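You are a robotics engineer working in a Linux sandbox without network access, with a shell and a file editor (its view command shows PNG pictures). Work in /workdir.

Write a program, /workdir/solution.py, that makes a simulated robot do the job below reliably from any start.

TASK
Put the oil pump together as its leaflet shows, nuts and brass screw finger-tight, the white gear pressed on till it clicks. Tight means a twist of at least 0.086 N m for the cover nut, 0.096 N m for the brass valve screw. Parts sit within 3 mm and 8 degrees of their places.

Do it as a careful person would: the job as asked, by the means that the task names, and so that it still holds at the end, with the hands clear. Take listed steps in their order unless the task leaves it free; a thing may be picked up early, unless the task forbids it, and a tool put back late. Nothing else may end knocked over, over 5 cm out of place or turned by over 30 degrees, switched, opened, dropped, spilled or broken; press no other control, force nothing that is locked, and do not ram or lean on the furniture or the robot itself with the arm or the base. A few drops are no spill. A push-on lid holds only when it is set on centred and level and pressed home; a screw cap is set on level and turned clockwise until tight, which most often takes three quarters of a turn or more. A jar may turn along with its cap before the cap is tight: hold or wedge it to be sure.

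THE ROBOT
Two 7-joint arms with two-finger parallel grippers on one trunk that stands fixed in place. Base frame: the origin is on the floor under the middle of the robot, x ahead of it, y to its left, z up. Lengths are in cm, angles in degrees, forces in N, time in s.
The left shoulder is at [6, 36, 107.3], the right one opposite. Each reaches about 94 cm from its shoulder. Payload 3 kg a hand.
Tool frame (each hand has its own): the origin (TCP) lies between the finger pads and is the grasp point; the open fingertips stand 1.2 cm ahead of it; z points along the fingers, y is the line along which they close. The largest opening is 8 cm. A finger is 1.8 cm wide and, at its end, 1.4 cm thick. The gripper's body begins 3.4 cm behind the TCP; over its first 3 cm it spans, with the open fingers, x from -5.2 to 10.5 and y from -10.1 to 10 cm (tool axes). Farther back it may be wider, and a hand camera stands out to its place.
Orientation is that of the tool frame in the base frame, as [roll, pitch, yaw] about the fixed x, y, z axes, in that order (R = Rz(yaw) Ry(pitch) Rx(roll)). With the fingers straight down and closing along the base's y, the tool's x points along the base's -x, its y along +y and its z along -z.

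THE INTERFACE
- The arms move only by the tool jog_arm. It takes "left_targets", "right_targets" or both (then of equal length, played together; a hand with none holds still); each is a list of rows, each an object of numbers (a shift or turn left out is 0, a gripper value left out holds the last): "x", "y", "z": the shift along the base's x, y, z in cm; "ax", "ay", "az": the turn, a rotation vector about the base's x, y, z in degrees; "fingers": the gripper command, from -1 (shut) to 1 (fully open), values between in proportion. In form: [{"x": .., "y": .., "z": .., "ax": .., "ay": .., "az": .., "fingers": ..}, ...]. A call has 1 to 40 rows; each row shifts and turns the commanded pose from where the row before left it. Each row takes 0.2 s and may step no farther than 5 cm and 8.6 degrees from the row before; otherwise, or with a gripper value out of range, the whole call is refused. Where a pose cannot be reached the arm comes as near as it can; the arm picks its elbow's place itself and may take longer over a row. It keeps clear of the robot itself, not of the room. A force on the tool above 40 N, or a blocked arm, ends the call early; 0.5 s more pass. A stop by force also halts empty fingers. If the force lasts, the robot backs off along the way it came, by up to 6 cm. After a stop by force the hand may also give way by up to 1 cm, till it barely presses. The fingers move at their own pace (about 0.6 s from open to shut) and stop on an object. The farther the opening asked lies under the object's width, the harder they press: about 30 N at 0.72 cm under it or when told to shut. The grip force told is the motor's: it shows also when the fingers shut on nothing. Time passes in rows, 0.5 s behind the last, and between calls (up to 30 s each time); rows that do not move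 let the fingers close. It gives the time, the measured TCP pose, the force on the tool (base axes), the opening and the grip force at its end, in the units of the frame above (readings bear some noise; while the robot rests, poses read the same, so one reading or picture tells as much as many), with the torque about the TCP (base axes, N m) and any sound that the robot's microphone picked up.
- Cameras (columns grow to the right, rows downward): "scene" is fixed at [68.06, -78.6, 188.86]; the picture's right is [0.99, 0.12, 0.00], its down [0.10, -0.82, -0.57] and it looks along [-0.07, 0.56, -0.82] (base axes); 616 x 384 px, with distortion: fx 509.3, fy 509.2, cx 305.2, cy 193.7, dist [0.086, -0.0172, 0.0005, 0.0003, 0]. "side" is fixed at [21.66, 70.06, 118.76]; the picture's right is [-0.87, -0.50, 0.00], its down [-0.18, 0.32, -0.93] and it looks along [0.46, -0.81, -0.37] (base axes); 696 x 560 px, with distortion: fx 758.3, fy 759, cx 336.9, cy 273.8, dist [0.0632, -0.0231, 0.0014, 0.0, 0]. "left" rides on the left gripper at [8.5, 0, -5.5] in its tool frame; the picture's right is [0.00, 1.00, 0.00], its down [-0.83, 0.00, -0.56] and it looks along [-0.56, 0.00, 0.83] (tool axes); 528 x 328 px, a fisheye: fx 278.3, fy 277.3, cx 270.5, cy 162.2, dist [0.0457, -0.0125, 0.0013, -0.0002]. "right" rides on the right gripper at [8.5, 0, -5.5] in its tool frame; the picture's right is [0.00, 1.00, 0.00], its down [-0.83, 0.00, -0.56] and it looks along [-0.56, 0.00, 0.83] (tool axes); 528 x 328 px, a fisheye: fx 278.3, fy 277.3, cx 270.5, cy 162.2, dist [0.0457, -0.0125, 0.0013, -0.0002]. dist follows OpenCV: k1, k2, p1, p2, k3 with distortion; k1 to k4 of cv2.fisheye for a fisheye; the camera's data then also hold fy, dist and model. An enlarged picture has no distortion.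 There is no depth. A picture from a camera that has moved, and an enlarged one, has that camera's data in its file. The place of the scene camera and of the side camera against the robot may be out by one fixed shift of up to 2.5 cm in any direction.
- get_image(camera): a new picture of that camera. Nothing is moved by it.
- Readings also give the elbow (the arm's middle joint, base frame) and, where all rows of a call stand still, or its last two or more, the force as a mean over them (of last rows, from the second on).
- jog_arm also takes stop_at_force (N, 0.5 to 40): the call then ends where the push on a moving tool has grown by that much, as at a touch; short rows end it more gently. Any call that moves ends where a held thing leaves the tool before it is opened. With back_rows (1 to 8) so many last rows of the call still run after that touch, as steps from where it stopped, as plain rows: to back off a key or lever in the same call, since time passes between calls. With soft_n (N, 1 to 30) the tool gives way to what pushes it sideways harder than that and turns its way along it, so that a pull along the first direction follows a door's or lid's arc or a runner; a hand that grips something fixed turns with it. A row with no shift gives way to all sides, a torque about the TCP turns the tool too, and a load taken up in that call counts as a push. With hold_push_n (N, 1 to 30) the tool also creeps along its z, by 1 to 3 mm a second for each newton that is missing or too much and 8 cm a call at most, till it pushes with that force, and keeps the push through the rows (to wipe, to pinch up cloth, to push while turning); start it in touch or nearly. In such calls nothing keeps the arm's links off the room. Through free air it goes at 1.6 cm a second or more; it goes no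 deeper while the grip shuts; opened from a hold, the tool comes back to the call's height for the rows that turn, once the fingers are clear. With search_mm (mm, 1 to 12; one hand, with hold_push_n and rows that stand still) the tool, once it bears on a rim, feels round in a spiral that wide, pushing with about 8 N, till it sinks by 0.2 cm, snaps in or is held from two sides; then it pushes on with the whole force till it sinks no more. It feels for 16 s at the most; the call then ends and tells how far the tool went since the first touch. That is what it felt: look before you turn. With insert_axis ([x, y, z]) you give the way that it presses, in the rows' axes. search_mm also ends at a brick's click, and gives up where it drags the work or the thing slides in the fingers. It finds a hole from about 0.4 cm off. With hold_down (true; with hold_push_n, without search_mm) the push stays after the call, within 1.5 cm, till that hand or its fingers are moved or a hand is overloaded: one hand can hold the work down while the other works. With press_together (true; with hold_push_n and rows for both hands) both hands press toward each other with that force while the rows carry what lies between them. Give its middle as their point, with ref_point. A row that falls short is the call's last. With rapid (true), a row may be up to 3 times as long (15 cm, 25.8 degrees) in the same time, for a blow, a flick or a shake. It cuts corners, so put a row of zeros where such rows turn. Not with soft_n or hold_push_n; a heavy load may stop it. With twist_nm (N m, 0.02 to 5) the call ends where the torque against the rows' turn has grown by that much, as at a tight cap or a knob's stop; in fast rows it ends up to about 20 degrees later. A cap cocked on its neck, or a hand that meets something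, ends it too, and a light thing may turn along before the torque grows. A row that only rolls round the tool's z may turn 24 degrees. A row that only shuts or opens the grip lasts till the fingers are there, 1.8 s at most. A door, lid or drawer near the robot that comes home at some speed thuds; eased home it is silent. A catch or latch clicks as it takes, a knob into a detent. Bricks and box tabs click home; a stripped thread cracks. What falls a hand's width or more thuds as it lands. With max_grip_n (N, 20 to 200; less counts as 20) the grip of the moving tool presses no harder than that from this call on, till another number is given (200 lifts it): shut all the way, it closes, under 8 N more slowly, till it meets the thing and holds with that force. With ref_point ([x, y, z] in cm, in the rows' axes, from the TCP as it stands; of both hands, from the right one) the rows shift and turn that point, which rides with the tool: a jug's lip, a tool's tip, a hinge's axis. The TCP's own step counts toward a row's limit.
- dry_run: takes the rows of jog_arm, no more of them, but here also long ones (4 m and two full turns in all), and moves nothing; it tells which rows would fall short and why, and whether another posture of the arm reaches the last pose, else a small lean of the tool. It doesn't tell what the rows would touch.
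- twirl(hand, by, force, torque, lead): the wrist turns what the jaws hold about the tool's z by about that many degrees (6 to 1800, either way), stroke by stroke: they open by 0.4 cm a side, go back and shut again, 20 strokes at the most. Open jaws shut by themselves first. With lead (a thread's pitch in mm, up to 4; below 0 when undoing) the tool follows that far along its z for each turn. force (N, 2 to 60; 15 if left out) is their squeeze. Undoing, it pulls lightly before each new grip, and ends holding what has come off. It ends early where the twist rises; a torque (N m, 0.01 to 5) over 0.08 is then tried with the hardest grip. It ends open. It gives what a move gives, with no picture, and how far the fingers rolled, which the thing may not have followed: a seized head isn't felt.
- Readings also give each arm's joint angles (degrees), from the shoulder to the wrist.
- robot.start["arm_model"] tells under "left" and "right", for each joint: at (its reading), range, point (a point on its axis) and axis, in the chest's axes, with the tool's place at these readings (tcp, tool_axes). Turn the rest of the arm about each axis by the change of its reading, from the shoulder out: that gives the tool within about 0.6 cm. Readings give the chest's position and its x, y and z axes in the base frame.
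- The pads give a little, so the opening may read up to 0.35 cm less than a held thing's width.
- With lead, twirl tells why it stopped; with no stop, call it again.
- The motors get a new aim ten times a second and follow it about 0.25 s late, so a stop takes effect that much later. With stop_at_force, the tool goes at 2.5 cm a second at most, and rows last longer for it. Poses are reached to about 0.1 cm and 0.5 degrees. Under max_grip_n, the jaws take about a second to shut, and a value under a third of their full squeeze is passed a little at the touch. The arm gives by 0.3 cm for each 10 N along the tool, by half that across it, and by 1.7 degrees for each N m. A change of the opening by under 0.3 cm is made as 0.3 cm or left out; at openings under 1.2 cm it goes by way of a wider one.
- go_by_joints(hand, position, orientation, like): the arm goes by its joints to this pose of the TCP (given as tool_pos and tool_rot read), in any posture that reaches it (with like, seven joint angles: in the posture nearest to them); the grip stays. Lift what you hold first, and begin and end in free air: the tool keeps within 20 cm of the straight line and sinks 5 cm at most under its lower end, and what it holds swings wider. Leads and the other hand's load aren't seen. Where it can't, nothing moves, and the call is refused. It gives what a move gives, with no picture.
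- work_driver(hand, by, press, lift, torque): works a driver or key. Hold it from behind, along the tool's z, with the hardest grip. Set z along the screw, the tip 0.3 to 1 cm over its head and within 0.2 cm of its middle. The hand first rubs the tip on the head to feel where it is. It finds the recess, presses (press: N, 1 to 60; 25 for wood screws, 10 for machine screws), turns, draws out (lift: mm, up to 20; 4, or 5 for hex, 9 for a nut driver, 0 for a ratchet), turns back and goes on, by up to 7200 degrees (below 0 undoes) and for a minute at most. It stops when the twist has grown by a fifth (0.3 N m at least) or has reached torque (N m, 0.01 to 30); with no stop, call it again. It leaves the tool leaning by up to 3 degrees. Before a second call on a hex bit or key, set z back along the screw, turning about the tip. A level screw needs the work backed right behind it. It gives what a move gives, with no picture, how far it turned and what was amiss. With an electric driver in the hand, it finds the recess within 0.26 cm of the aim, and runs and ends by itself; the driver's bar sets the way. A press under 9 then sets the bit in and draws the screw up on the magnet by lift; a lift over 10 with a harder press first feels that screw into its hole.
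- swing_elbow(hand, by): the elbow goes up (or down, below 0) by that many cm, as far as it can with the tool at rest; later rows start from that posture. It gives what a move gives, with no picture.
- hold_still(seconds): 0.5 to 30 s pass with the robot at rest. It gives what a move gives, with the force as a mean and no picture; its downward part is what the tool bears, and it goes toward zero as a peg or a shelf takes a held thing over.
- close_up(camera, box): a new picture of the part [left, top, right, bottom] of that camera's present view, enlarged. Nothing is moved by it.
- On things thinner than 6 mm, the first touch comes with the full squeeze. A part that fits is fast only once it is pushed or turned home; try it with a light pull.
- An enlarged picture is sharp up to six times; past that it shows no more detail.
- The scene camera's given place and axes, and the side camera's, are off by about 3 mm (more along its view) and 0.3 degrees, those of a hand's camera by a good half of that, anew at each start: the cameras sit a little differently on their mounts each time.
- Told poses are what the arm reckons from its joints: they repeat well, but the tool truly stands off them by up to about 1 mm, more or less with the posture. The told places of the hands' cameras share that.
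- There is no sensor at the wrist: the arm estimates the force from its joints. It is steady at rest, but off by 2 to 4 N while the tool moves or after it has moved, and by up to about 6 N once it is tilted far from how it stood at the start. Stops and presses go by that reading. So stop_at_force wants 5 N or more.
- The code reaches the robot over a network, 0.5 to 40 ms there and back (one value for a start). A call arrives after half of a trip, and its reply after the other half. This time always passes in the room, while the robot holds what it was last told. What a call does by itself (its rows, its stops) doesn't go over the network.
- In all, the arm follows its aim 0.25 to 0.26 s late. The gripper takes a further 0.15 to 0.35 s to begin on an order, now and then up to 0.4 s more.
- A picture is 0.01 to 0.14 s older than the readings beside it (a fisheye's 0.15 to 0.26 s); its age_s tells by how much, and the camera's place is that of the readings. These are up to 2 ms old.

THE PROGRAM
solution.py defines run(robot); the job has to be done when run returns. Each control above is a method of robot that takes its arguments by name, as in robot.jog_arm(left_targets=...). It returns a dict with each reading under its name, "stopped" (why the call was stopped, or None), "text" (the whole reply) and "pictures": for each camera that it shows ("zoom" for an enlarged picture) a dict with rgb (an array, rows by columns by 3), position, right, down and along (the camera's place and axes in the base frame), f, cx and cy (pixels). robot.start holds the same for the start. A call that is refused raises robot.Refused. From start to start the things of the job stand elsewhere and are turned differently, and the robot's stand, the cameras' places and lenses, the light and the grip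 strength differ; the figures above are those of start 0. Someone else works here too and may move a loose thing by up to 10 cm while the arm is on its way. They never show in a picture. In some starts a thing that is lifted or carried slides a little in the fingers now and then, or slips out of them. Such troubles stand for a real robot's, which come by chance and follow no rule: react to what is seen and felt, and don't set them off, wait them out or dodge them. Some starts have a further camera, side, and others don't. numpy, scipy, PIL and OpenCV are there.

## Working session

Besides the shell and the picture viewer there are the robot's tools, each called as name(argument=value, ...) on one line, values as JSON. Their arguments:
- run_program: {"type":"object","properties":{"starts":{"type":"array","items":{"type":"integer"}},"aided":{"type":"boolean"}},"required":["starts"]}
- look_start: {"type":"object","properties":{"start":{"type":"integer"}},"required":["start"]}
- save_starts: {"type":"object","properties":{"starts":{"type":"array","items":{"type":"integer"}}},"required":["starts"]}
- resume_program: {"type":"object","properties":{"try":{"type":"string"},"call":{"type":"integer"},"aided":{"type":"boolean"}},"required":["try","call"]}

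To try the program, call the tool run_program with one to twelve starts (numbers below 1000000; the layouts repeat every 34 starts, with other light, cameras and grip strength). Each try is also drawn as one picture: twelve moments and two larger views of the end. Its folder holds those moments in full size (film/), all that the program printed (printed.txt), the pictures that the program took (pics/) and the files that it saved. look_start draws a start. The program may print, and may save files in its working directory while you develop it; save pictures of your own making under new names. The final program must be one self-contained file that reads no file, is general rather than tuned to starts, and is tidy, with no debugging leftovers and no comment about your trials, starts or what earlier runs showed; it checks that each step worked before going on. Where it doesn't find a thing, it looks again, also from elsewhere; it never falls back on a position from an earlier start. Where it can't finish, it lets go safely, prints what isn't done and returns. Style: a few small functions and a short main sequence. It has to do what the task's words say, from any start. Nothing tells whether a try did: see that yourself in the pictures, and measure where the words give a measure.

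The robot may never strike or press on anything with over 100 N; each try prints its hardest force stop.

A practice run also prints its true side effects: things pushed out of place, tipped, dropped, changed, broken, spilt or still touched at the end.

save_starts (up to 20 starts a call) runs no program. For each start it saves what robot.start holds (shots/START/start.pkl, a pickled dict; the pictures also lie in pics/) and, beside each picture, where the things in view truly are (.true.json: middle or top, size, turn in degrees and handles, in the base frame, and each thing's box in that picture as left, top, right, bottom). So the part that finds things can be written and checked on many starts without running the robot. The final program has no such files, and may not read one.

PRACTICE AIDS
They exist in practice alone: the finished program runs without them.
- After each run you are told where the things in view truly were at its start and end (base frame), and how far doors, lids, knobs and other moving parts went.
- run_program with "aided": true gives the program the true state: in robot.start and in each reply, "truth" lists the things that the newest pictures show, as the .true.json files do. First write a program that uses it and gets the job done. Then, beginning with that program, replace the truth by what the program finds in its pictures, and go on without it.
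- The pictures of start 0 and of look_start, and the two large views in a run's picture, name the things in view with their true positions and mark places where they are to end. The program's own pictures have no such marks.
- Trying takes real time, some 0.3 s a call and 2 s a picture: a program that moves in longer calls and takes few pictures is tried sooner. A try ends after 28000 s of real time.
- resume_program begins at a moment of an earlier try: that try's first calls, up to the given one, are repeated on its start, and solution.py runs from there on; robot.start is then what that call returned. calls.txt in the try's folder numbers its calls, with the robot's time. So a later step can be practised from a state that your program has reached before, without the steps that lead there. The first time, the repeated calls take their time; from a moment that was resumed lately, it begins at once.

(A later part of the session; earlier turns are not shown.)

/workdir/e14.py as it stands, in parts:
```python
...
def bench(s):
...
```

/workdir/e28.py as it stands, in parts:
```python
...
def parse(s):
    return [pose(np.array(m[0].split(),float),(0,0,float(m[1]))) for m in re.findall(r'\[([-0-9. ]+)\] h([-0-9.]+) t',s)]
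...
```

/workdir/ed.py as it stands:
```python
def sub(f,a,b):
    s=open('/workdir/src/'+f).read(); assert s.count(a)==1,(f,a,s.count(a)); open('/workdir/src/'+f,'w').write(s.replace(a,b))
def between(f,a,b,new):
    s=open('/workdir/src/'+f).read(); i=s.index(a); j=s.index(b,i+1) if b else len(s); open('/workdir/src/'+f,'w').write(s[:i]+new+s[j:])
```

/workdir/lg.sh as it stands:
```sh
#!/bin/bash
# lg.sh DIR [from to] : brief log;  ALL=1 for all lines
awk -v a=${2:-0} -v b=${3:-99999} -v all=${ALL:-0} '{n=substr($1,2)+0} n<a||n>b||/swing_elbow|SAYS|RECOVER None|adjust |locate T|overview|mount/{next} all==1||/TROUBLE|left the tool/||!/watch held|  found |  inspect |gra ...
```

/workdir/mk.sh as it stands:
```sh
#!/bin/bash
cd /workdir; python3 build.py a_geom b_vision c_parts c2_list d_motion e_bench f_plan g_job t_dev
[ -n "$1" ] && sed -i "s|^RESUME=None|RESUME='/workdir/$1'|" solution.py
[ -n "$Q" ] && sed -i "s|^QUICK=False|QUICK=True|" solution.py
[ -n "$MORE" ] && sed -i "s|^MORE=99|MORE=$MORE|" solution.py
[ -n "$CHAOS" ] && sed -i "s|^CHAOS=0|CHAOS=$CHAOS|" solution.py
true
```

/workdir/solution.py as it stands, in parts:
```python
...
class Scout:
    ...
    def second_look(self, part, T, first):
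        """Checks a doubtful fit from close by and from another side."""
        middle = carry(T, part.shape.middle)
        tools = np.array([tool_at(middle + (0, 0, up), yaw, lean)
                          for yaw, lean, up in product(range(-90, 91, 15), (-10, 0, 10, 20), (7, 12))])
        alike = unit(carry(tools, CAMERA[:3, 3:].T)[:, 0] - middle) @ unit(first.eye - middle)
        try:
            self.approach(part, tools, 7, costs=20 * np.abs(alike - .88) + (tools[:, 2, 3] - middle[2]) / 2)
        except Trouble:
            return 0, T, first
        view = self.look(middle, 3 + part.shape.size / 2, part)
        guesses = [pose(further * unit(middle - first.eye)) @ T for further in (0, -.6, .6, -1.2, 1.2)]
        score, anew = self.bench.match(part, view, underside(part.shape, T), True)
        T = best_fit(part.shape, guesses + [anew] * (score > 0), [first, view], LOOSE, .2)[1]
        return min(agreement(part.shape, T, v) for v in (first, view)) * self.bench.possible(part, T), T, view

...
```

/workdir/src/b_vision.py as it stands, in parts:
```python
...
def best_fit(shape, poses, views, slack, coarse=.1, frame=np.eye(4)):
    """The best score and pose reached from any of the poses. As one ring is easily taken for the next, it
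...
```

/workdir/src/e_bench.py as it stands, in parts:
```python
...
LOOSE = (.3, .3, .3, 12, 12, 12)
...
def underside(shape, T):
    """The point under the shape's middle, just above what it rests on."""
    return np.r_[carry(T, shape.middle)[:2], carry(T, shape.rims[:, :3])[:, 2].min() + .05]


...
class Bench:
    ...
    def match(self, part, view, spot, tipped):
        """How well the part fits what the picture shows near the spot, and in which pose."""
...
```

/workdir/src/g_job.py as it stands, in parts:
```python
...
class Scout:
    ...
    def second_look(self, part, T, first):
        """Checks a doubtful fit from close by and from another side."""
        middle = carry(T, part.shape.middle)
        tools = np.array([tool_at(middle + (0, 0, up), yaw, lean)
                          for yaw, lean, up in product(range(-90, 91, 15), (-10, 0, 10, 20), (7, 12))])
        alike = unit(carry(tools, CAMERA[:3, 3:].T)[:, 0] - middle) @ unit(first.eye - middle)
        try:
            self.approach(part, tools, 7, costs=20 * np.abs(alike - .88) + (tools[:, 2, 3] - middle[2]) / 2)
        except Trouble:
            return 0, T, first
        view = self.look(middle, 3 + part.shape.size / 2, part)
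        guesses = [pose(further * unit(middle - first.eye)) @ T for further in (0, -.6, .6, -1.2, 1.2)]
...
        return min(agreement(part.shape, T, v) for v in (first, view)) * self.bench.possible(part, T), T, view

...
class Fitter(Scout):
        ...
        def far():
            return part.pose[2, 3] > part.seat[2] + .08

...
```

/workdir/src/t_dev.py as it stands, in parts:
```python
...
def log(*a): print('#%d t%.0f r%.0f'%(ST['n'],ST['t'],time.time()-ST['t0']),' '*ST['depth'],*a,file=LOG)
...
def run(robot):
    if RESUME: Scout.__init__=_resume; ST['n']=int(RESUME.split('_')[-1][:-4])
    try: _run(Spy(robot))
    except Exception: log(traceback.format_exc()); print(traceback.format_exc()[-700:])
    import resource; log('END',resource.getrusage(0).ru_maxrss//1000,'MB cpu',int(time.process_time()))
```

```bash
cd /workdir && python3 - <<'E'
from ed import *
s=open('/workdir/src/g_job.py').read()
if "[anew] * (score > 0)" in s:
    sub('g_job.py',"""        score, anew = self.bench.match(part, view, underside(part.shape, T), True)
        T = best_fit(part.shape, guesses + [anew] * (score > 0), [first, view], LOOSE, .2)[1]
""","""        anew = self.bench.match(part, view, underside(part.shape, T), True)[1]
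        T = best_fit(part.shape, guesses + [anew] * (anew is not None), [first, view], LOOSE, .2)[1]
""")
E
grep -n "\] \* " src/[a-g]*.py; sed -n '/def second_look/,/^# ---/p' src/g_job.py; ls runs | tail -8; for s in 200 201 205; do ALL=1 ./lg.sh 036_start$s | grep -v "File\|\^\|^ " | head -8; done
```

```text
src/a_geom.py:107:        self.outline = radii[:, None] * RAYS + self.at
src/a_geom.py:109:        self.normal = self.tangent[:, ::-1] * (1, -1)
src/a_geom.py:128:            xy = self.outline[i] - (cut * self.slant[i])[:, None] * RAYS[i]
src/a_geom.py:136:            yield z[:, None] * (0, 0, 1, 0, 0, 0) + (x, y, 0, 0, 0, 1)
src/a_geom.py:168:            steps = near[hidden, None] + (far - near)[hidden, None] * (np.arange(14) / 13) ** 2
src/a_geom.py:169:            rays = points[hidden, None] + way[hidden, None] * steps[..., None]
src/b_vision.py:58:        return points[seen], pixels[seen], along[seen, ::-1] * (1, -1)
src/b_vision.py:102:        at = (pixels[:, None] + s[:, None] * normals[:, None]).astype(np.float32)
src/c2_list.py:44:        flips = [np.eye(4)] + [pose(2 * self.shape.middle[2] * UP, (180, 0, 0))] * self.two_way
src/d_motion.py:24:    return pose(by * unit(UP - tool[:3, 1] * tool[2, 1])) @ tool
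src/d_motion.py:92:        path += path[-1:] * 2 * free
src/d_motion.py:115:            self.go(*[raised(goal, .3)] * bool(miss[2] < .25), goal, step=.8)
src/d_motion.py:125:        middle = (lens['cx'], lens['cy']) + lens['f'] * off * (1 + lens['dist'][0] * off ** 2) * unit(p[:2])
src/d_motion.py:126:        half = max(lens['f'] * radius / np.linalg.norm(p), 44)
src/f_plan.py:58:    for hold, width, every, cost in kinds + [(part.holds[0][0], 1.2 * part.holds[0][1], 10, 7)] * bool(part.flats):
src/g_job.py:39:        hand.go(*path[1:], *[goal] * bool(apart(path[-1], goal) > .1))
src/g_job.py:124:        T = best_fit(part.shape, guesses + [anew] * (anew is not None), [first, view], LOOSE, .2)[1]
    def second_look(self, part, T, first):
        """Checks a doubtful fit from close by and from another side."""
        middle = carry(T, part.shape.middle)
        tools = np.array([tool_at(middle + (0, 0, up), yaw, lean)
                          for yaw, lean, up in product(range(-90, 91, 15), (-10, 0, 10, 20), (7, 12))])
        alike = unit(carry(tools, CAMERA[:3, 3:].T)[:, 0] - middle) @ unit(first.eye - middle)
        try:
            self.approach(part, tools, 7, costs=20 * np.abs(alike - .88) + (tools[:, 2, 3] - middle[2]) / 2)
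        except Trouble:
            return 0, T, first
        view = self.look(middle, 3 + part.shape.size / 2, part)
        guesses = [pose(further * unit(middle - first.eye)) @ T for further in (0, -.6, .6, -1.2, 1.2)]
        anew = self.bench.match(part, view, underside(part.shape, T), True)[1]
        T = best_fit(part.shape, guesses + [anew] * (anew is not None), [first, view], LOOSE, .2)[1]
        return min(agreement(part.shape, T, v) for v in (first, view)) * self.bench.possible(part, T), T, view

    def inspect(self, part):
        """Finds the part again from where the hand is now; tells whether it lies as was thought."""
        old, shape = part.pose, part.shape
        view, spot = self.look(carry(old, shape.middle), 2.5 + shape.size / 2, part), underside(shape, old)
        self.bench.adjust(view)
        fits = [self.bench.match(part, view, spot, False)]
        T = best_fit(shape, [old], [v for v in (part.view, view) if v], LOOSE if tilt(old) > 5 else FLAT, .2)[1]
        fits.append(((agreement(shape, T, view) + .15 * bool(part.view)) * self.bench.possible(part, T), T))
        if max(score for score, _ in fits) < .5:
            fits.append(self.bench.match(part, view, spot, True))
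        score, T = max(fits, key=lambda fit: fit[0])
        if score > .45 and shape is SHAFT and abs(askew := wrap(heading(T) - heading(self.bench.mat), 90)) < 12:
            T = T @ spin(-askew)    # its holder has it square to the mat; its mirror flats show little
        part.pose, part.view = part.alike(T, old) if score > .45 else None, view
        if part.pose is None:
            raise Trouble(f'the {part.name} is not where it was')
        return apart(old, part.pose) < .8


# ---------------------------------------------------------------- handling the parts
034_start111
035_start115
036_start200
036_start201
036_start203
036_start205
036_start208
036_start210
#20 t31 survey
#82 t104 Traceback (most recent call last):
TypeError: can't multiply sequence by non-int of type 'numpy.bool'

#82 t104 END 317 MB cpu 116
#19 t21 survey
#85 t81 Traceback (most recent call last):
TypeError: can't multiply sequence by non-int of type 'numpy.bool'

#85 t81 END 332 MB cpu 133
#19 t22 survey
#82 t86 Traceback (most recent call last):
TypeError: can't multiply sequence by non-int of type 'numpy.bool'

#82 t86 END 318 MB cpu 59
```

```bash
cd /workdir && sed -i 's/print(traceback.format_exc()\[-700:\])/print(traceback.format_exc()[-160:])/' src/t_dev.py && Q=1 CHAOS=1 ./mk.sh && python3 -c "import ast;ast.parse(open('solution.py').read())" && python3 -m pyflakes solution.py 2>/dev/null | head; cat > rs.sh <<'E'
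#!/bin/bash
for d in /workdir/runs/$1_*; do echo -n "$(basename $d): "; grep "^#.*\(RESULT\|END\)\|^[A-Za-z]*Error" $d/log.txt | sed -E 's/#[0-9]+ t[0-9]+ r[0-9]+ +RESULT //; s/ True//; s/(cover|relief|valve|drive) ([a-z])/\2/' | tr '\n' ';'; echo; done
E
chmod +x rs.sh
```

```text
(no output)
```

run_program(starts=[200,201,203,205,208,210])

```text
start 200: the program ran to its end; ended at 8428 s after 4718 calls; force stops 0; side effects: op gear on the floor; picture: runs/037_start200/film.png
truly, at the start (base frame, cm): outer rotor middle [74.9, 25.1, 75.9], turned -132.0 degrees; inner rotor middle [82.5, 17.1, 75.9], turned 151.0 degrees; pump shaft middle [82.0, 26.5, 78.3], turned -90.0 degrees; pump cover middle [69.0, -1.9, 76.0], turned 23.0 degrees; relief plunger middle [80.6, 21.7, 76.1], turned -80.0 degrees; blue relief spring middle [78.7, 11.1, 76.1], turned 154.0 degrees; cover nut middle [75.7, -16.2, 75.7], turned -168.0 degrees; cover nut middle [65.7, -14.6, 74.7], turned 87.0 degrees; white drive gear middle [70.3, -24.1, 75.9], turned -165.0 degrees; brass valve screw middle [85.9, 35.7, 74.9], turned 62.0 degrees; oil pump body middle [80.7, 0.0, 78.2], turned -90.0 degrees; bucket tappet middle [59.5, -57.5, 75.1], turned -90.0 degrees; bucket tappet middle [53.7, -57.5, 75.1], turned -90.0 degrees; red exhaust camshaft middle [66.8, -61.5, 77.4], turned -90.0 degrees; blue inlet camshaft middle [75.2, -61.5, 77.4], turned -90.0 degrees
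truly, at the end (base frame, cm): outer rotor middle [78.9, -0.4, 78.5], turned -173.0 degrees; inner rotor middle [78.8, -0.6, 78.5], turned -101.0 degrees; pump shaft middle [78.8, -0.6, 79.5], turned -108.0 degrees; pump cover middle [78.8, -0.6, 80.0], turned -100.0 degrees; relief plunger middle [77.9, -5.5, 77.5], turned -81.0 degrees; blue relief spring middle [77.9, -5.5, 79.3], turned 160.0 degrees; cover nut middle [75.9, -3.9, 77.2], turned 90.0 degrees; cover nut middle [75.3, 0.0, 81.3], turned -115.0 degrees; white drive gear middle [67.2, -22.1, 0.7], turned 111.0 degrees; brass valve screw middle [77.9, -5.6, 81.7], turned 60.0 degrees; bucket tappet middle [53.7, -57.5, 75.1], turned -90.0 degrees; bucket tappet middle [59.5, -57.5, 75.1], turned -90.0 degrees; red exhaust camshaft middle [66.8, -61.5, 77.4], turned -90.0 degrees
The oil pump is assembled.

start 201: the program ran to its end; ended at 3765 s after 2585 calls; force stops 0; side effects: none; picture: runs/037_start201/film.png
truly, at the start (base frame, cm): outer rotor middle [64.1, 28.4, 74.7], turned 51.0 degrees; inner rotor middle [61.7, -13.3, 75.9], turned -83.0 degrees; pump shaft middle [72.0, 21.5, 78.3], turned -90.0 degrees; pump cover middle [69.7, -24.0, 76.0], turned -2.0 degrees; relief plunger middle [56.7, 4.0, 74.9], turned -57.0 degrees; blue relief spring middle [70.4, 17.4, 76.1], turned -58.0 degrees; cover nut middle [69.8, -33.2, 75.7], turned 154.0 degrees; cover nut middle [55.5, -1.0, 74.7], turned 110.0 degrees; white drive gear middle [61.4, -24.3, 75.9], turned 109.0 degrees; brass valve screw middle [66.0, 8.7, 76.1], turned -139.0 degrees; oil pump body middle [70.7, -5.0, 78.2], turned -90.0 degrees; bucket tappet middle [49.5, -62.5, 75.1],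 turned -90.0 degrees; bucket tappet middle [43.7, -62.5, 75.1], turned -90.0 degrees; red exhaust camshaft middle [56.8, -66.5, 77.4], turned -90.0 degrees
truly, at the end (base frame, cm): outer rotor middle [70.6, -4.0, 78.5], turned 54.0 degrees; inner rotor middle [70.7, -4.2, 78.5], turned -90.0 degrees; pump shaft middle [70.6, -4.2, 79.5], turned -91.0 degrees; pump cover middle [70.7, -4.2, 80.0], turned -90.0 degrees; relief plunger middle [70.6, -9.3, 77.5], turned -36.0 degrees; blue relief spring middle [70.7, -9.2, 79.3], turned -152.0 degrees; cover nut middle [67.0, -4.2, 81.3], turned 21.0 degrees; cover nut middle [69.8, 3.2, 75.9], turned 130.0 degrees; white drive gear middle [70.6, -4.2, 81.9], turned 148.0 degrees; brass valve screw middle [70.6, -9.2, 81.8], turned -70.0 degrees; bucket tappet middle [43.7, -62.5, 75.1], turned -90.0 degrees; bucket tappet middle [49.5, -62.5, 75.1], turned -90.0 degrees; red exhaust camshaft middle [56.8, -66.5, 77.4], turned -90.0 degrees; blue inlet camshaft middle [65.2, -66.5, 77.4], turned -90.0 degrees; camshaft rest middle [61.0, -67.3, 75.5], turned -90.0 degrees
The oil pump is assembled.

start 203: the program ran to its end; ended at 3906 s after 2867 calls; force stops 0; side effects: op spring on the floor; picture: runs/037_start203/film.png
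truly, at the start (base frame, cm): outer rotor middle [66.6, 15.8, 75.9], turned -98.0 degrees; inner rotor middle [73.0, 9.3, 75.9], turned 37.0 degrees; pump shaft middle [72.0, 21.5, 78.3], turned -90.0 degrees; pump cover middle [58.9, -18.9, 76.0], turned -7.0 degrees; relief plunger middle [65.7, 29.4, 74.9], turned 69.0 degrees; blue relief spring middle [67.3, 10.1, 76.1], turned -131.0 degrees; cover nut middle [70.1, -41.9, 74.5], turned 164.0 degrees; cover nut middle [74.3, -25.9, 75.7], turned 23.0 degrees; white drive gear middle [68.3, -25.4, 75.9], turned 168.0 degrees; brass valve screw middle [74.0, 29.4, 74.9], turned 174.0 degrees; oil pump body middle [70.7, -5.0, 78.2], turned -90.0 degrees
truly, at the end (base frame, cm): outer rotor middle [70.6, -3.9, 78.5], turned -162.0 degrees; inner rotor middle [70.7, -4.2, 78.5], turned 90.0 degrees; pump shaft middle [70.7, -4.2, 79.5], turned -88.0 degrees; pump cover middle [70.7, -4.2, 80.0], turned -90.0 degrees; relief plunger middle [70.7, -9.2, 77.5], turned 139.0 degrees; blue relief spring middle [27.1, -7.7, 0.6], turned 42.0 degrees; cover nut middle [74.3, -4.2, 81.3], turned 90.0 degrees; cover nut middle [67.1, -4.2, 81.3], turned -155.0 degrees; white drive gear middle [70.7, -4.2, 81.9], turned -77.0 degrees; brass valve screw middle [70.7, -9.2, 81.8], turned -69.0 degrees; bucket tappet middle [43.7, -62.5, 75.1], turned -90.0 degrees; bucket tappet middle [49.5, -62.5, 75.1], turned -90.0 degrees; red exhaust camshaft middle [56.8, -66.5, 77.4], turned -90.0 degrees; blue inlet camshaft middle [65.2, -66.5, 77.4], turned -90.0 degrees; camshaft rest middle [61.0, -67.3, 75.5], turned -90.0 degrees
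The oil pump is assembled.

start 205: the program ran to its end; ended at 2339 s after 1725 calls; force stops 0; side effects: none; picture: runs/037_start205/film.png
truly, at the start (base frame, cm): outer rotor middle [65.5, -16.4, 75.9], turned -44.0 degrees; inner rotor middle [69.6, 14.5, 75.9], turned -49.0 degrees; pump shaft middle [77.0, 21.5, 78.3], turned -90.0 degrees; pump cover middle [74.9, -21.1, 76.0], turned -88.0 degrees; relief plunger middle [67.2, -0.8, 76.1], turned -55.0 degrees; blue relief spring middle [77.9, 27.1, 74.9], turned -164.0 degrees; cover nut middle [66.4, -29.2, 75.7], turned 39.0 degrees; cover nut middle [72.5, -30.2, 75.7], turned -128.0 degrees; white drive gear middle [68.7, -38.3, 75.3], turned 45.0 degrees; brass valve screw middle [65.0, -6.0, 76.1], turned 30.0 degrees; oil pump body middle [75.7, -5.0, 78.2], turned -90.0 degrees; bucket tappet middle [54.5, -62.5, 75.1], turned -90.0 degrees; red exhaust camshaft middle [61.8, -66.5, 77.4], turned -90.0 degrees; bucket tappet middle [48.7, -62.5, 75.1], turned -90.0 degrees; blue inlet camshaft middle [70.2, -66.5, 77.4], turned -90.0 degrees
truly, at the end (base frame, cm): outer rotor middle [75.7, -4.0, 78.5], turned -87.0 degrees; inner rotor middle [75.8, -4.2, 78.5], turned -90.0 degrees; pump shaft middle [75.7, -4.2, 79.5], turned -90.0 degrees; pump cover middle [75.8, -4.2, 80.0], turned -90.0 degrees; relief plunger middle [75.7, -9.2, 77.5], turned 28.0 degrees; blue relief spring middle [75.7, -9.2, 79.3], turned -164.0 degrees; cover nut middle [72.1, -4.2, 81.3], turned -96.0 degrees; cover nut middle [79.3, -4.2, 81.3], turned 85.0 degrees; white drive gear middle [75.7, -4.2, 81.9], turned 74.0 degrees; brass valve screw middle [75.7, -9.2, 81.8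], turned -70.0 degrees; bucket tappet middle [48.7, -62.5, 75.1], turned -90.0 degrees; bucket tappet middle [54.5, -62.5, 75.1], turned -90.0 degrees; red exhaust camshaft middle [61.8, -66.5, 77.4], turned -90.0 degrees; blue inlet camshaft middle [70.2, -66.5, 77.4], turned -90.0 degrees; camshaft rest middle [66.0, -67.3, 75.5], turned -90.0 degrees
The oil pump is assembled.

start 208: the program ran to its end; ended at 3735 s after 2510 calls; force stops 0; side effects: op gear on the floor; picture: runs/037_start208/film.png
truly, at the start (base frame, cm): outer rotor middle [66.4, 5.3, 75.9], turned -62.0 degrees; inner rotor middle [59.2, 12.2, 75.9], turned -126.0 degrees; pump shaft middle [72.0, 16.5, 78.3], turned -90.0 degrees; pump cover middle [69.7, -31.2, 76.0], turned -145.0 degrees; relief plunger middle [67.2, 19.6, 76.1], turned -19.0 degrees; blue relief spring middle [78.2, 15.3, 74.9], turned -25.0 degrees; cover nut middle [67.9, -23.2, 75.7], turned -91.0 degrees; cover nut middle [61.8, -37.8, 75.7], turned 151.0 degrees; white drive gear middle [60.2, -9.4, 75.9], turned 24.0 degrees; brass valve screw middle [72.9, 22.4, 74.9], turned -126.0 degrees; oil pump body middle [70.7, -10.0, 78.2], turned -90.0 degrees; oil pump leaflet middle [88.1, -10.0, 87.3], turned -90.0 degrees
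truly, at the end (base frame, cm): outer rotor middle [70.7, -8.9, 78.5], turned -18.0 degrees; inner rotor middle [70.7, -9.2, 78.5], turned -90.0 degrees; pump shaft middle [70.7, -9.2, 79.5], turned 84.0 degrees; pump cover middle [70.7, -9.2, 80.0], turned -90.0 degrees; relief plunger middle [70.7, -14.2, 77.5], turned -104.0 degrees; blue relief spring middle [70.7, -14.2, 79.3], turned -42.0 degrees; cover nut middle [74.3, -9.2, 81.3], turned -155.0 degrees; cover nut middle [67.1, -9.2, 81.3], turned -30.0 degrees; white drive gear middle [45.5, 23.6, 0.7], turned -58.0 degrees; brass valve screw middle [70.7, -14.2, 81.7], turned -75.0 degrees; bucket tappet middle [43.7, -67.5, 75.1], turned -90.0 degrees; bucket tappet middle [49.5, -67.5, 75.1], turned -90.0 degrees; red exhaust camshaft middle [56.8, -71.5, 77.4], turned -90.0 degrees; blue inlet camshaft middle [65.2, -71.5, 77.4], turned -90.0 degrees
The oil pump is assembled.

start 210: the program ran to its end; ended at 6365 s after 4769 calls; force stops 0; side effects: op plug on the floor; picture: runs/037_start210/film.png
truly, at the start (base frame, cm): outer rotor middle [68.1, 14.1, 75.9], turned -161.0 degrees; inner rotor middle [59.1, 12.1, 75.9], turned -78.0 degrees; pump shaft middle [72.0, 21.5, 78.3], turned -90.0 degrees; pump cover middle [67.5, -22.8, 76.0], turned -98.0 degrees; relief plunger middle [69.9, 6.5, 76.1], turned 14.0 degrees; blue relief spring middle [65.1, 19.6, 76.1], turned 149.0 degrees; cover nut middle [68.9, -43.9, 74.5], turned 90.0 degrees; cover nut middle [72.7, -32.8, 75.7], turned -25.0 degrees; white drive gear middle [66.6, -31.4, 75.9], turned -169.0 degrees; brass valve screw middle [59.9, -5.7, 76.1], turned -29.0 degrees; oil pump body middle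 [70.7, -5.0, 78.2], turned -90.0 degrees
truly, at the end (base frame, cm): outer rotor middle [70.6, -4.0, 78.5], turned -90.0 degrees; inner rotor middle [70.7, -4.2, 78.5], turned 89.0 degrees; pump shaft middle [70.7, -4.2, 79.5], turned 180.0 degrees; pump cover middle [70.7, -4.2, 80.0], turned -90.0 degrees; relief plunger middle [70.7, -9.2, 77.5], turned 107.0 degrees; blue relief spring middle [65.6, 1.7, 77.3], turned 108.0 degrees; cover nut middle [67.1, -4.2, 81.3], turned -36.0 degrees; cover nut middle [78.2, -26.3, 75.5], turned 5.0 degrees; white drive gear middle [70.7, -4.2, 81.9], turned 163.0 degrees; brass valve screw middle [90.5, 97.9, 0.9], turned 164.0 degrees; bucket tappet middle [43.7, -62.5, 75.1], turned -90.0 degrees; bucket tappet middle [49.5, -62.5, 75.1], turned -90.0 degrees; red exhaust camshaft middle [56.8, -66.5, 77.4], turned -90.0 degrees; blue inlet camshaft middle [65.2, -66.5, 77.4], turned -90.0 degrees; camshaft rest middle [61.0, -67.3, 75.5], turned -90.0 degrees
The oil pump is assembled.
```

```bash
cd /workdir; ./rs.sh 037
```

```text
037_start200: outer rotor 1;inner rotor 1;shaft 8;cover 1;nut 4;nut False 9;gear False 9;plunger 1;spring 1;screw 1;#4718 t8428 r15739  END 447 MB cpu 8020;
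037_start201: outer rotor 1;inner rotor 1;shaft 1;cover 2;nut 1;nut False 9;gear 1;plunger 1;spring 2;screw 1;#2585 t3765 r8896  END 437 MB cpu 3198;
037_start203: outer rotor 1;inner rotor 2;shaft 1;cover 1;nut 1;nut 2;gear 1;plunger 2;spring False 9;screw 1;#2867 t3906 r7564  END 413 MB cpu 2274;
037_start205: outer rotor 2;inner rotor 1;shaft 1;cover 1;nut 1;nut 1;gear 1;plunger 1;spring 1;screw 1;#1725 t2339 r5681  END 410 MB cpu 1793;
037_start208: outer rotor 1;inner rotor 1;shaft 1;cover 1;nut 1;nut 1;gear False 9;plunger 1;spring 1;screw 1;#2510 t3735 r7689  END 428 MB cpu 2441;
037_start210: outer rotor 2;inner rotor 1;shaft 5;cover 1;nut 2;nut False 9;gear 1;plunger 1;spring False 9;screw False 9;#4769 t6365 r14006  END 449 MB cpu 6676;
```

```bash
cd /workdir && cat > st.sh <<'E'
#!/bin/bash
# st.sh DIR NAME k : log of the k-th DROP of NAME up to its RESULT
awk -v name="$2" -v k=${3:-1} 'index($0,"DROP "name){c++} c==k{print} c==k&&/RESULT/{exit}' /workdir/runs/$1/log.txt | grep -v "swing_elbow\|SAYS\|RECOVER None\|adjust \|locate T\|overview\|watch held\|==== step\|survey$\|measure [0-9]" | awk -v name="$2" '!/ (found|second) /||index($0," found "name)||index($0," second "name)' | sed -E 's/np.int64//g; s/ +/ /g; s/ t[0-9]+ r[0-9]+ / /; s/; the commanded.*//; s/, .stops so far.*//' | cut -c1-${W:-150}
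E
chmod +x st.sh; echo ---201 nut; ./st.sh 037_start201 "cover nut" 2 | head -40; echo ---200 nut; ./st.sh 037_start200 "cover nut" 2 | head -30;  echo ---210 nut; ./st.sh 037_start210 "cover nut" 2 | head -30
```

```text
---201 nut
#872 DROP cover nut [70.49 4.07 83.35] h-140.1 t5.5 from pump [-0.4 8.4 9.5]
#874 TROUBLE in fit dropped
#874 RECOVER cover nut 0.0
#950 second cover nut [70.31 3.58 76.09] h-156.6 t103.4 > [70.36 3.5 75.99] h-158.0 t101.5 0.35
#954 second cover nut [67.5 -7.18 77.24] h90.6 t74.5 > [67.44 -7.3 77.73] h90.9 t74.3 0.00
#959 second cover nut [ 78.62 -23.94 75.21] h-149.2 t124.5 > [ 79.41 -23.77 74.24] h-154.3 t121.7 0.23
#964 second cover nut [78.75 15.13 74.68] h45.3 t55.1 > [79.13 14.96 74.04] h45.7 t57.9 0.31
#967 second cover nut [74.5 1.27 77.63] h78.1 t124.5 > [75.26 0.97 76.34] h89.9 t117.2 0.00
#1015 second cover nut [70.44 3.45 76.06] h-157.4 t101.0 > [70.14 3.39 76.48] h-158.7 t102.8 0.24
#1020 second cover nut [ 77.08 -23.07 75.77] h45.7 t43.6 > [ 79.07 -24.32 74.79] h-148.8 t122.9 0.20
#1023 second cover nut [58.79 -7.25 76.29] h-82.9 t117.7 > [58.82 -7.17 76.15] h-88.6 t117.6 0.16
#1026 second cover nut [58.82 -1.36 76.37] h-51.2 t126.4 > [59.31 -1.51 74.96] h-37.5 t116.5 0.00
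#1029 second cover nut [68.67 -8.15 77.55] h-120.4 t122.2 > [69.68 -7.67 76.64] h-115.1 t117.4 0.00
#1029 found cover nut None False
#1029 TROUBLE in fit the cover nut is not in sight
#1094 second cover nut [70.45 3.39 76.06] h-157.8 t101.0 > [70.33 3.36 76.21] h-159.1 t101.2 0.32
#1098 second cover nut [75.21 -3.34 81.01] h-86.0 t86.8 > [76.45 -3.53 79.99] h-93.3 t86.5 0.00
#1101 second cover nut [67.78 -6.97 77.31] h99.3 t87.0 > [68.22 -6.48 77.42] h-103.8 t120.8 0.27
#1104 second cover nut [54.95 3.99 74.83] h2.2 t81.5 > [55.11 4.13 73.69] h0.7 t81.9 0.04
#1107 second cover nut [71.84 -7.41 80.72] h29.5 t42.9 > [71.45 -7.43 81.08] h30.9 t43.4 0.18
#1150 second cover nut [70.28 3.47 76.15] h-128.7 t101.9 > [70.28 3.47 76.17] h-129.8 t101.3 0.42
#1154 second cover nut [70.53 -8.31 82.37] h-57.8 t150.2 > [70.55 -8.35 82.29] h-54.1 t152.4 0.16
#1158 second cover nut [75.69 -3.09 81.28] h-171.6 t118.4 > [76.46 -3.13 79.62] h179.7 t121.2 0.25
#1162 second cover nut [78.81 15.43 75.13] h-163.9 t118.3 > [79.17 15.43 74.47] h-160.2 t119.4 0.27
#1166 second cover nut [71.3 2.5 77.32] h-49.0 t91.8 > [70.17 3.25 76.44] h-154.7 t101.7 0.28
#1166 found cover nut [70.28 3.47 76.17] h-129.8 t101.3 0.51
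#1166 TROUBLE in fetch there is no way to take the cover nut
#1225 second cover nut [70.28 3.47 76.13] h-129.3 t101.7 > [70.31 3.43 76.07] h-97.7 t101.4 0.38
#1229 second cover nut [70.55 -8.33 82.31] h-73.7 t133.8 > [70.55 -8.34 82.32] h-68.2 t147.4 0.17
#1232 second cover nut [70.19 3. 77.39] h-132.4 t101.2 > [70.4 3.13 76.3 ] h-128.1 t101.8 0.34
#1235 second cover nut [68.16 -7.13 77.23] h84.5 t68.1 > [68.11 -7.25 77.6 ] h76.0 t67.6 0.36
#1238 second cover nut [64.9 -9.73 77.3 ] h32.6 t91.2 > [ 64.9 -10.62 76.31] h25.9 t90.2 0.00
#1310 found cover nut [70.31 3.43 76.07] h-97.7 t101.4 0.67
#1310 TROUBLE in fetch there is no way to take the cover nut
#1388 second cover nut [70.3 3.41 76.06] h-159.7 t100.6 > [70.27 3.42 76.14] h-159.7 t100.8 0.56
#1388 found cover nut [70.27 3.42 76.14] h-159.7 t100.8 0.61
#1388 TROUBLE in fetch there is no way to take the cover nut
#1464 second cover nut [70.28 3.6 76.11] h-148.2 t102.7 > [70.37 3.44 75.97] h-155.6 t101.0 0.31
#1468 second cover nut [74.53 -6.42 81.32] h-134.4 t123.9 > [74.54 -6.65 81.32] h-137.2 t123.8 0.00
#1471 second cover nut [77.87 16.2 76.38] h-150.9 t123.1 > [78.81 16.12 74.6 ] h17.7 t55.7 0.38
---200 nut
---210 nut
```

```bash
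cd /workdir && echo ---200 gear; ./st.sh 037_start200 "drive gear" | head -8; echo ---208 gear; ./st.sh 037_start208 "drive gear" | head -8; echo ---203 spring;  ./st.sh 037_start203 "relief spring" | head -8; echo ---210 spring; ./st.sh 037_start210 "relief spring" | head -16; echo ---210 screw; ./st.sh 037_start210 "valve screw" | head -8
```

```text
---200 gear
#3125 DROP drive gear [ 72.04 -20.52 83.16] h16.4 t10.3 from pump [ -9.4 -21.5 9.5]
#3127 ! jog_arm [71.4, -20.66, 84.64] [-2.0, -1.8, -0.5] ['heard: thud']
#3127 TROUBLE in fit dropped
#3127 RECOVER drive gear 0.0
#3195 second drive gear [68.94 -0.88 77.73] h-178.6 t91.3 > [68.93 -0.99 78.43] h-175.9 t91.3 0.00
#3199 second drive gear [ 87.34 -19.16 77.74] h168.6 t123.5 > [ 88.27 -18.92 76.41] h169.3 t125.0 0.13
#3202 second drive gear [68.94 -0.66 77.73] h178.9 t91.2 > [68.94 -0.94 77.95] h179.5 t91.2 0.08
#3205 second drive gear [68.94 -0.65 77.73] h178.4 t91.2 > [68.94 -0.94 77.93] h179.4 t91.2 0.09
---208 gear
#856 DROP drive gear [65.7 -8.83 84.85] h7.1 t24.0 from pump [-4.5 -0.1 11.1]
#858 ! jog_arm [66.16, -9.27, 86.21] [4.1, -1.7, 1.7] ['heard: thud']
#858 TROUBLE in fit dropped
#858 RECOVER drive gear 0.0
#929 second drive gear [ 59.37 -10.64 77.68] h179.3 t82.3 > [ 59.38 -10.67 77.77] h-177.7 t82.3 0.11
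#933 second drive gear [ 57.75 -36.98 76.47] h-178.2 t80.9 > [ 57.95 -36.81 77.73] h177.0 t80.9 0.07
#936 second drive gear [74.58 -7.06 82.61] h-177.6 t124.6 > [74.65 -6.94 82.51] h178.5 t124.5 0.21
#936 second drive gear [ 90.3 -31.3 76.45] h99.6 t79.0 > [ 90.3 -31.3 76.45] h99.6 t79.0 0.00
---203 spring
#1783 DROP relief spring [69.78 -3.74 84.1 ] h-35.1 t0.2 from pump [-1. 0.5 11. ]
#1785 ! jog_arm [69.78, -3.73, 86.19] [0.4, 2.5, 0.4] ['heard: thud, thud']
#1785 TROUBLE in fit dropped
#1785 RECOVER relief spring 0.0
#1888 found relief spring None False
#1888 TROUBLE in fit the relief spring is not in sight
#1979 found relief spring None False
#1979 TROUBLE in fit the relief spring is not in sight
---210 spring
#2671 DROP relief spring [69.39 -2.57 83.89] h-38.0 t0.2 from pump [-1.3 1.7 10.9]
#2673 TROUBLE in fit dropped
#2673 RECOVER relief spring 0.0
#2792 second relief spring [65.14 2.45 76.94] h-64.9 t67.1 > [65.08 2.44 76.99] h-63.0 t68.0 0.34
#2792 found relief spring None False
#2792 TROUBLE in fit the relief spring is not in sight
#2856 second relief spring [65.21 2.43 76.92] h-64.2 t67.0 > [65.09 2.36 76.93] h-64.2 t67.9 0.30
#2899 found relief spring None False
#2899 TROUBLE in fit the relief spring is not in sight
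#3011 found relief spring None False
#3011 TROUBLE in fit the relief spring is not in sight
#3133 found relief spring None False
#3133 TROUBLE in fit the relief spring is not in sight
#3249 found relief spring None False
#3249 TROUBLE in fit the relief spring is not in sight
#3352 found relief spring None False
---210 screw
#3723 DROP valve screw [64.13 -6.73 83.3 ] h-6.4 t39.6 from pump [-5.4 -3.2 9.8]
#3725 ! jog_arm [65.29, -7.36, 84.99] [0.1, 1.1, 0.2] ['heard: thud']
#3725 TROUBLE in fit dropped
#3725 RECOVER valve screw 0.0
#3839 found valve screw None False
#3839 TROUBLE in fit the valve screw is not in sight
#3944 found valve screw None False
#3944 TROUBLE in fit the valve screw is not in sight
```

```bash
cd /workdir && for a in "037_start200" "037_start210"; do echo --- $a; ./lg.sh $a | awk '/==== step 5/{p=1} /==== step 6/{p=0} p' | grep -v "==== step\|survey$\| second " | head -26 | cut -c1-150;  ALL=1 ./lg.sh $a | awk '/==== step 5/{p=1} /==== step 6/{p=0} p' | grep "found cover nut" | cut -c1-90 | head -12; done; echo; ./st.sh 037_start200 shaft | grep -v " second " | head -40
```

```text
--- 037_start200
#2461 t4761 plan 56.1 left STAGE t97 w1.8 [77.44 -3.36 77.95] y30 l20 > [74.29 19.4 76.76] y-135 l15 margin 3
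#2464 t4770 TROUBLE in fetch there is no way to take the cover nut
#2532 t4862 TROUBLE in fetch there is no way to take the cover nut
#2594 t4957 TROUBLE in fetch there is no way to take the cover nut
#2664 t5054 TROUBLE in fetch there is no way to take the cover nut
#2735 t5150 plan 59.2 left STAGE t97 w1.8 [77.49 -3.38 77.99] y30 l20 > [74.09 16.42 76.79] y-135 l15 margin 3
#2743 t5171 TROUBLE in grasp something is in the way of the cover nut
#2811 t5267 TROUBLE in fetch there is no way to take the cover nut
#2881 t5381 plan 59.3 left STAGE t87 w1.8 [77.38 -3.39 78.04] y30 l20 > [74.24 19.65 76.68] y-135 l25 margin 3
#2885 t5394 TROUBLE in fetch there is no way to take the cover nut
#2956 t5485 TROUBLE in fetch there is no way to take the cover nut
#3028 t5582 plan 59.9 left STAGE t88 w1.8 [77.48 -3.37 77.97] y30 l20 > [74.15 19.47 76.72] y-135 l25 margin 3
#3035 t5602 TROUBLE in grasp something is in the way of the cover nut
#3105 t5692 plan 59.4 left STAGE t97 w1.8 [77.47 -3.34 78.02] y-150 l20 > [74.28 15.88 76.79] y-0 l15 margin 3
#3112 t5713 TROUBLE in grasp something is in the way of the cover nut
#3112 t5713 RESULT cover nut False 9
#3115 t5724 plan 6.1 right direct w5.0 [ 69.98 -24.1 76.76] y5 l15 > [80.4 0.81 82.79] y10 l15 margin 7
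#3125 t5744 DROP drive gear [ 72.04 -20.52 83.16] h16.4 t10.3 from pump [ -9.4 -21.5 9.5]
#3127 t5747 ! jog_arm [71.4, -20.66, 84.64] [-2.0, -1.8, -0.5] ['heard: thud']
#3127 t5747 TROUBLE in fit dropped
#3127 t5747 RECOVER drive gear 0.0
#3267 t6002 TROUBLE in fetch there is no way to take the drive gear
#3401 t6242 TROUBLE in fit the drive gear is not in sight
#3547 t6501 TROUBLE in fit the drive gear is not in sight
#3689 t6723 TROUBLE in fit the drive gear is not in sight
#3824 t6950 TROUBLE in fetch there is no way to take the drive gear
#2532 t4862 found cover nut [77.8 -3.09 77.18] h46.1 t92.4 0.74
#2594 t4957 found cover nut [77.81 -3.11 77.22] h41.0 t89.7 0.56
#2664 t5054 found cover nut [77.73 -3.08 77.33] h61.0 t91.8 0.63
#2735 t5150 found cover nut [77.77 -3.1 77.28] h48.3 t92.2 0.70
#2811 t5267 found cover nut [77.8 -3.1 77.22] h44.7 t92.6 0.67
#2881 t5381 found cover nut [77.65 -3.11 77.36] h-15.3 t91.8 0.68
#2956 t5485 found cover nut [77.81 -3.04 77.16] h-11.5 t92.6 0.71
#3028 t5582 found cover nut [77.75 -3.09 77.25] h-12.4 t92.2 0.68
#3105 t5692 found cover nut [77.74 -3.06 77.32] h48.3 t92.1 0.68
--- 037_start210
#1486 t2035 plan 5.5 right direct w1.3 [ 68.15 -43.66 76.69] y-28 l0 > [74.29 -4.2 81.59] y10 l0 margin 7
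#1489 t2042 TROUBLE in inspect the cover nut is not where it was
#1576 t2164 TROUBLE in fetch there is no way to take the cover nut
#1653 t2294 TROUBLE in fetch there is no way to take the cover nut
#1782 t2457 TROUBLE in fetch there is no way to take the cover nut
#1868 t2576 TROUBLE in fetch there is no way to take the cover nut
#1956 t2698 TROUBLE in fetch there is no way to take the cover nut
#2041 t2837 TROUBLE in fetch there is no way to take the cover nut
#2174 t3006 TROUBLE in fetch there is no way to take the cover nut
#2263 t3133 TROUBLE in fetch there is no way to take the cover nut
#2418 t3356 TROUBLE in fetch there is no way to take the cover nut
#2418 t3356 RESULT cover nut False 9
#2422 t3370 plan 1.3 right direct w5.0 [ 66.63 -31.38 76.63] y1 l0 > [70.7 -4.21 82.68] y0 l1 margin 7
#2431 t3387 ! jog_arm [67.83, -23.27, 81.0] [-1.7, 2.0, -0.2] ['stopped in row 5 (right hand): the held thing left the tool']
#2431 t3387 TROUBLE in fit the right hand was stopped: stopped in row 5 (right hand): the held thing left the tool
#2431 t3387 RECOVER drive gear 3.42
#2499 t3426 plan 2.0 right direct w5.0 [ 67.15 -25.94 76.63] y33 l0 > [70.66 -4.19 82.67] y0 l1 margin 7
#2519 t3476 lower short 0.16 foot [0.05 0.04 6.16] h-20.1 t0.4 [-0.2, 0.6, 2.7]
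#2526 t3482 ! jog_arm [70.86, -4.14, 82.58] [-3.7, -2.0, 19.2] ['heard: snap']
#2527 t3482 pressed [0.13 0.11 6.02] h-20.1 t0.2
#2529 t3484 RESULT drive gear True 1
#1576 t2164 found cover nut [ 78.21 -26.86 75.61] h123.7 t95.0 0.51
#1653 t2294 found cover nut [ 78.34 -26.82 75.42] h111.4 t95.1 0.55
#1782 t2457 found cover nut [ 78.23 -26.88 75.62] h105.5 t95.0 0.52
#1868 t2576 found cover nut [ 78.19 -26.85 75.59] h69.4 t94.7 0.50
#1956 t2698 found cover nut [ 78.19 -26.87 75.63] h107.4 t93.3 0.52
#2041 t2837 found cover nut [ 78.31 -26.87 75.27] h75.8 t95.8 0.47
#2174 t3006 found cover nut [ 78.26 -26.86 75.57] h61.6 t95.2 0.58
#2263 t3133 found cover nut [ 78.12 -26.88 75.73] h104.7 t95.1 0.54
#2418 t3356 found cover nut [ 78.42 -26.85 75.34] h148.8 t95.1 0.53

#346 DROP shaft [83.63 20.22 77.15] h-6.0 t22.3 from pump [ 0.7 20.9 7.9]
#348 TROUBLE in fit dropped
#348 RECOVER shaft 0.0
#458 found shaft [89.35 24.38 75.91] h-148.2 t92.2 0.37
#458 plan 24.2 left direct w1.2 [83.87 26.09 76.73] y-17 l32 > [79.91 0.17 82.08] y-139 l60 margin 7
#461 inspect shaft [89.22 24.46 75.8 ] h-149.8 t89.6 [-0.128 0.076 -0.105] True 0.44
#464 TROUBLE in grasp the shaft is not between the fingers
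#639 found shaft [81.82 26.62 75.9 ] h52.5 t89.0 0.39
#639 plan 49.9 left STAGE t95 w1.2 [86.91 25.12 76.97] y-16 l11 > [71.83 14.23 76.75] y-135 l5 margin 7
#642 inspect shaft [81.81 26.63 75.94] h49.6 t89.9 [-0.015 0.008 0.039] True 0.37
#645 TROUBLE in grasp the shaft is not between the fingers
#835 found shaft [89.22 24.47 75.83] h-169.5 t88.6 0.39
#835 plan 41.1 left STAGE t85 w1.2 [83.83 26.03 76.71] y-16 l9 > [71.02 18.88 76.81] y-0 l5 margin 7
#838 inspect shaft [89.26 24.5 75.75] h-179.9 t88.8 [ 0.038 0.035 -0.078] True 0.41
#838 plan 42.2 left STAGE t90 w1.2 [83.74 26.06 76.84] y-16 l14 > [70.83 18.96 76.76] y0 l15 margin 7
#841 inspect shaft [89.5 24.43 75.62] h-179.9 t89.9 [ 0.242 -0.073 -0.136] True 0.40
#847 TROUBLE in grasp the fingers did not close on the shaft as they should
#1041 found shaft [89.41 24.44 75.69] h-148.2 t90.4 0.39
#1041 plan 24.4 left direct w1.2 [83.94 26.06 76.69] y-16 l30 > [79.94 0.15 82.08] y-138 l60 margin 7
#1045 inspect shaft [89.29 24.44 75.77] h-150.5 t89.7 [-0.127 -0.002 0.083] True 0.46
#1048 TROUBLE in grasp the shaft is not between the fingers
#1216 found shaft [89.26 24.43 75.89] h-147.7 t90.6 0.40
#1216 plan 25.8 left direct w1.2 [83.65 26.08 76.77] y-16 l21 > [79.97 0.22 82.21] y-139 l70 margin 7
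#1220 inspect shaft [89.29 24.43 75.7 ] h-144.0 t89.3 [ 0.027 0.007 -0.186] True 0.41
#1220 plan 24.1 left direct w1.2 [83.55 26.13 76.64] y-16 l29 > [79.99 0.31 82.37] y-142 l60 margin 7
#1223 inspect shaft [89.22 24.46 75.76] h-142.0 t89.4 [-0.073 0.025 0.06 ] True 0.43
#1223 plan 21.0 left direct w1.2 [83.4 26.17 76.65] y-16 l34 > [80.01 0.36 82.44] y-144 l55 margin 7
#1226 inspect shaft [89.17 24.47 75.81] h-142.8 t89.5 [-0.049 0.011 0.048] True 0.44
#1230 TROUBLE in grasp the shaft is not between the fingers
#1410 found shaft [89.28 24.45 75.87] h-148.5 t90.3 0.46
#1410 plan 25.2 left direct w1.2 [83.72 26.08 76.86] y-16 l35 > [79.95 0.14 82.16] y-138 l55 margin 7
#1413 inspect shaft [89.25 24.43 75.89] h-148.6 t90.7 [-0.027 -0.015 0.017] True 0.43
#1416 TROUBLE in grasp the shaft is not between the fingers
#1518 found shaft [81.85 26.6 75.78] h52.6 t88.9 0.40
#1518 plan 50.4 left STAGE t100 w1.2 [86.86 25.12 76.85] y-17 l16 > [71.83 14.22 76.8 ] y-135 l5 margin 7
#1522 inspect shaft [81.87 26.63 75.8 ] h47.8 t90.2 [0.019 0.024 0.012] True 0.38
#1522 plan 51.9 left STAGE t90 w1.2 [86.9 25.15 76.74] y-16 l15 > [71.95 14.48 76.76] y-135 l15 margin 7
#1525 inspect shaft [82.06 26.54 75.5 ] h45.7 t88.3 [ 0.194 -0.092 -0.296] True 0.33
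#1525 plan 51.7 left STAGE t100 w1.2 [87.08 25.12 76.62] y-16 l17 > [71.84 14.37 76.8 ] y-135 l5 margin 7
#1528 inspect shaft [82.15 26.51 75.34] h42.9 t87.5 [ 0.09 -0.025 -0.161] True 0.35
```

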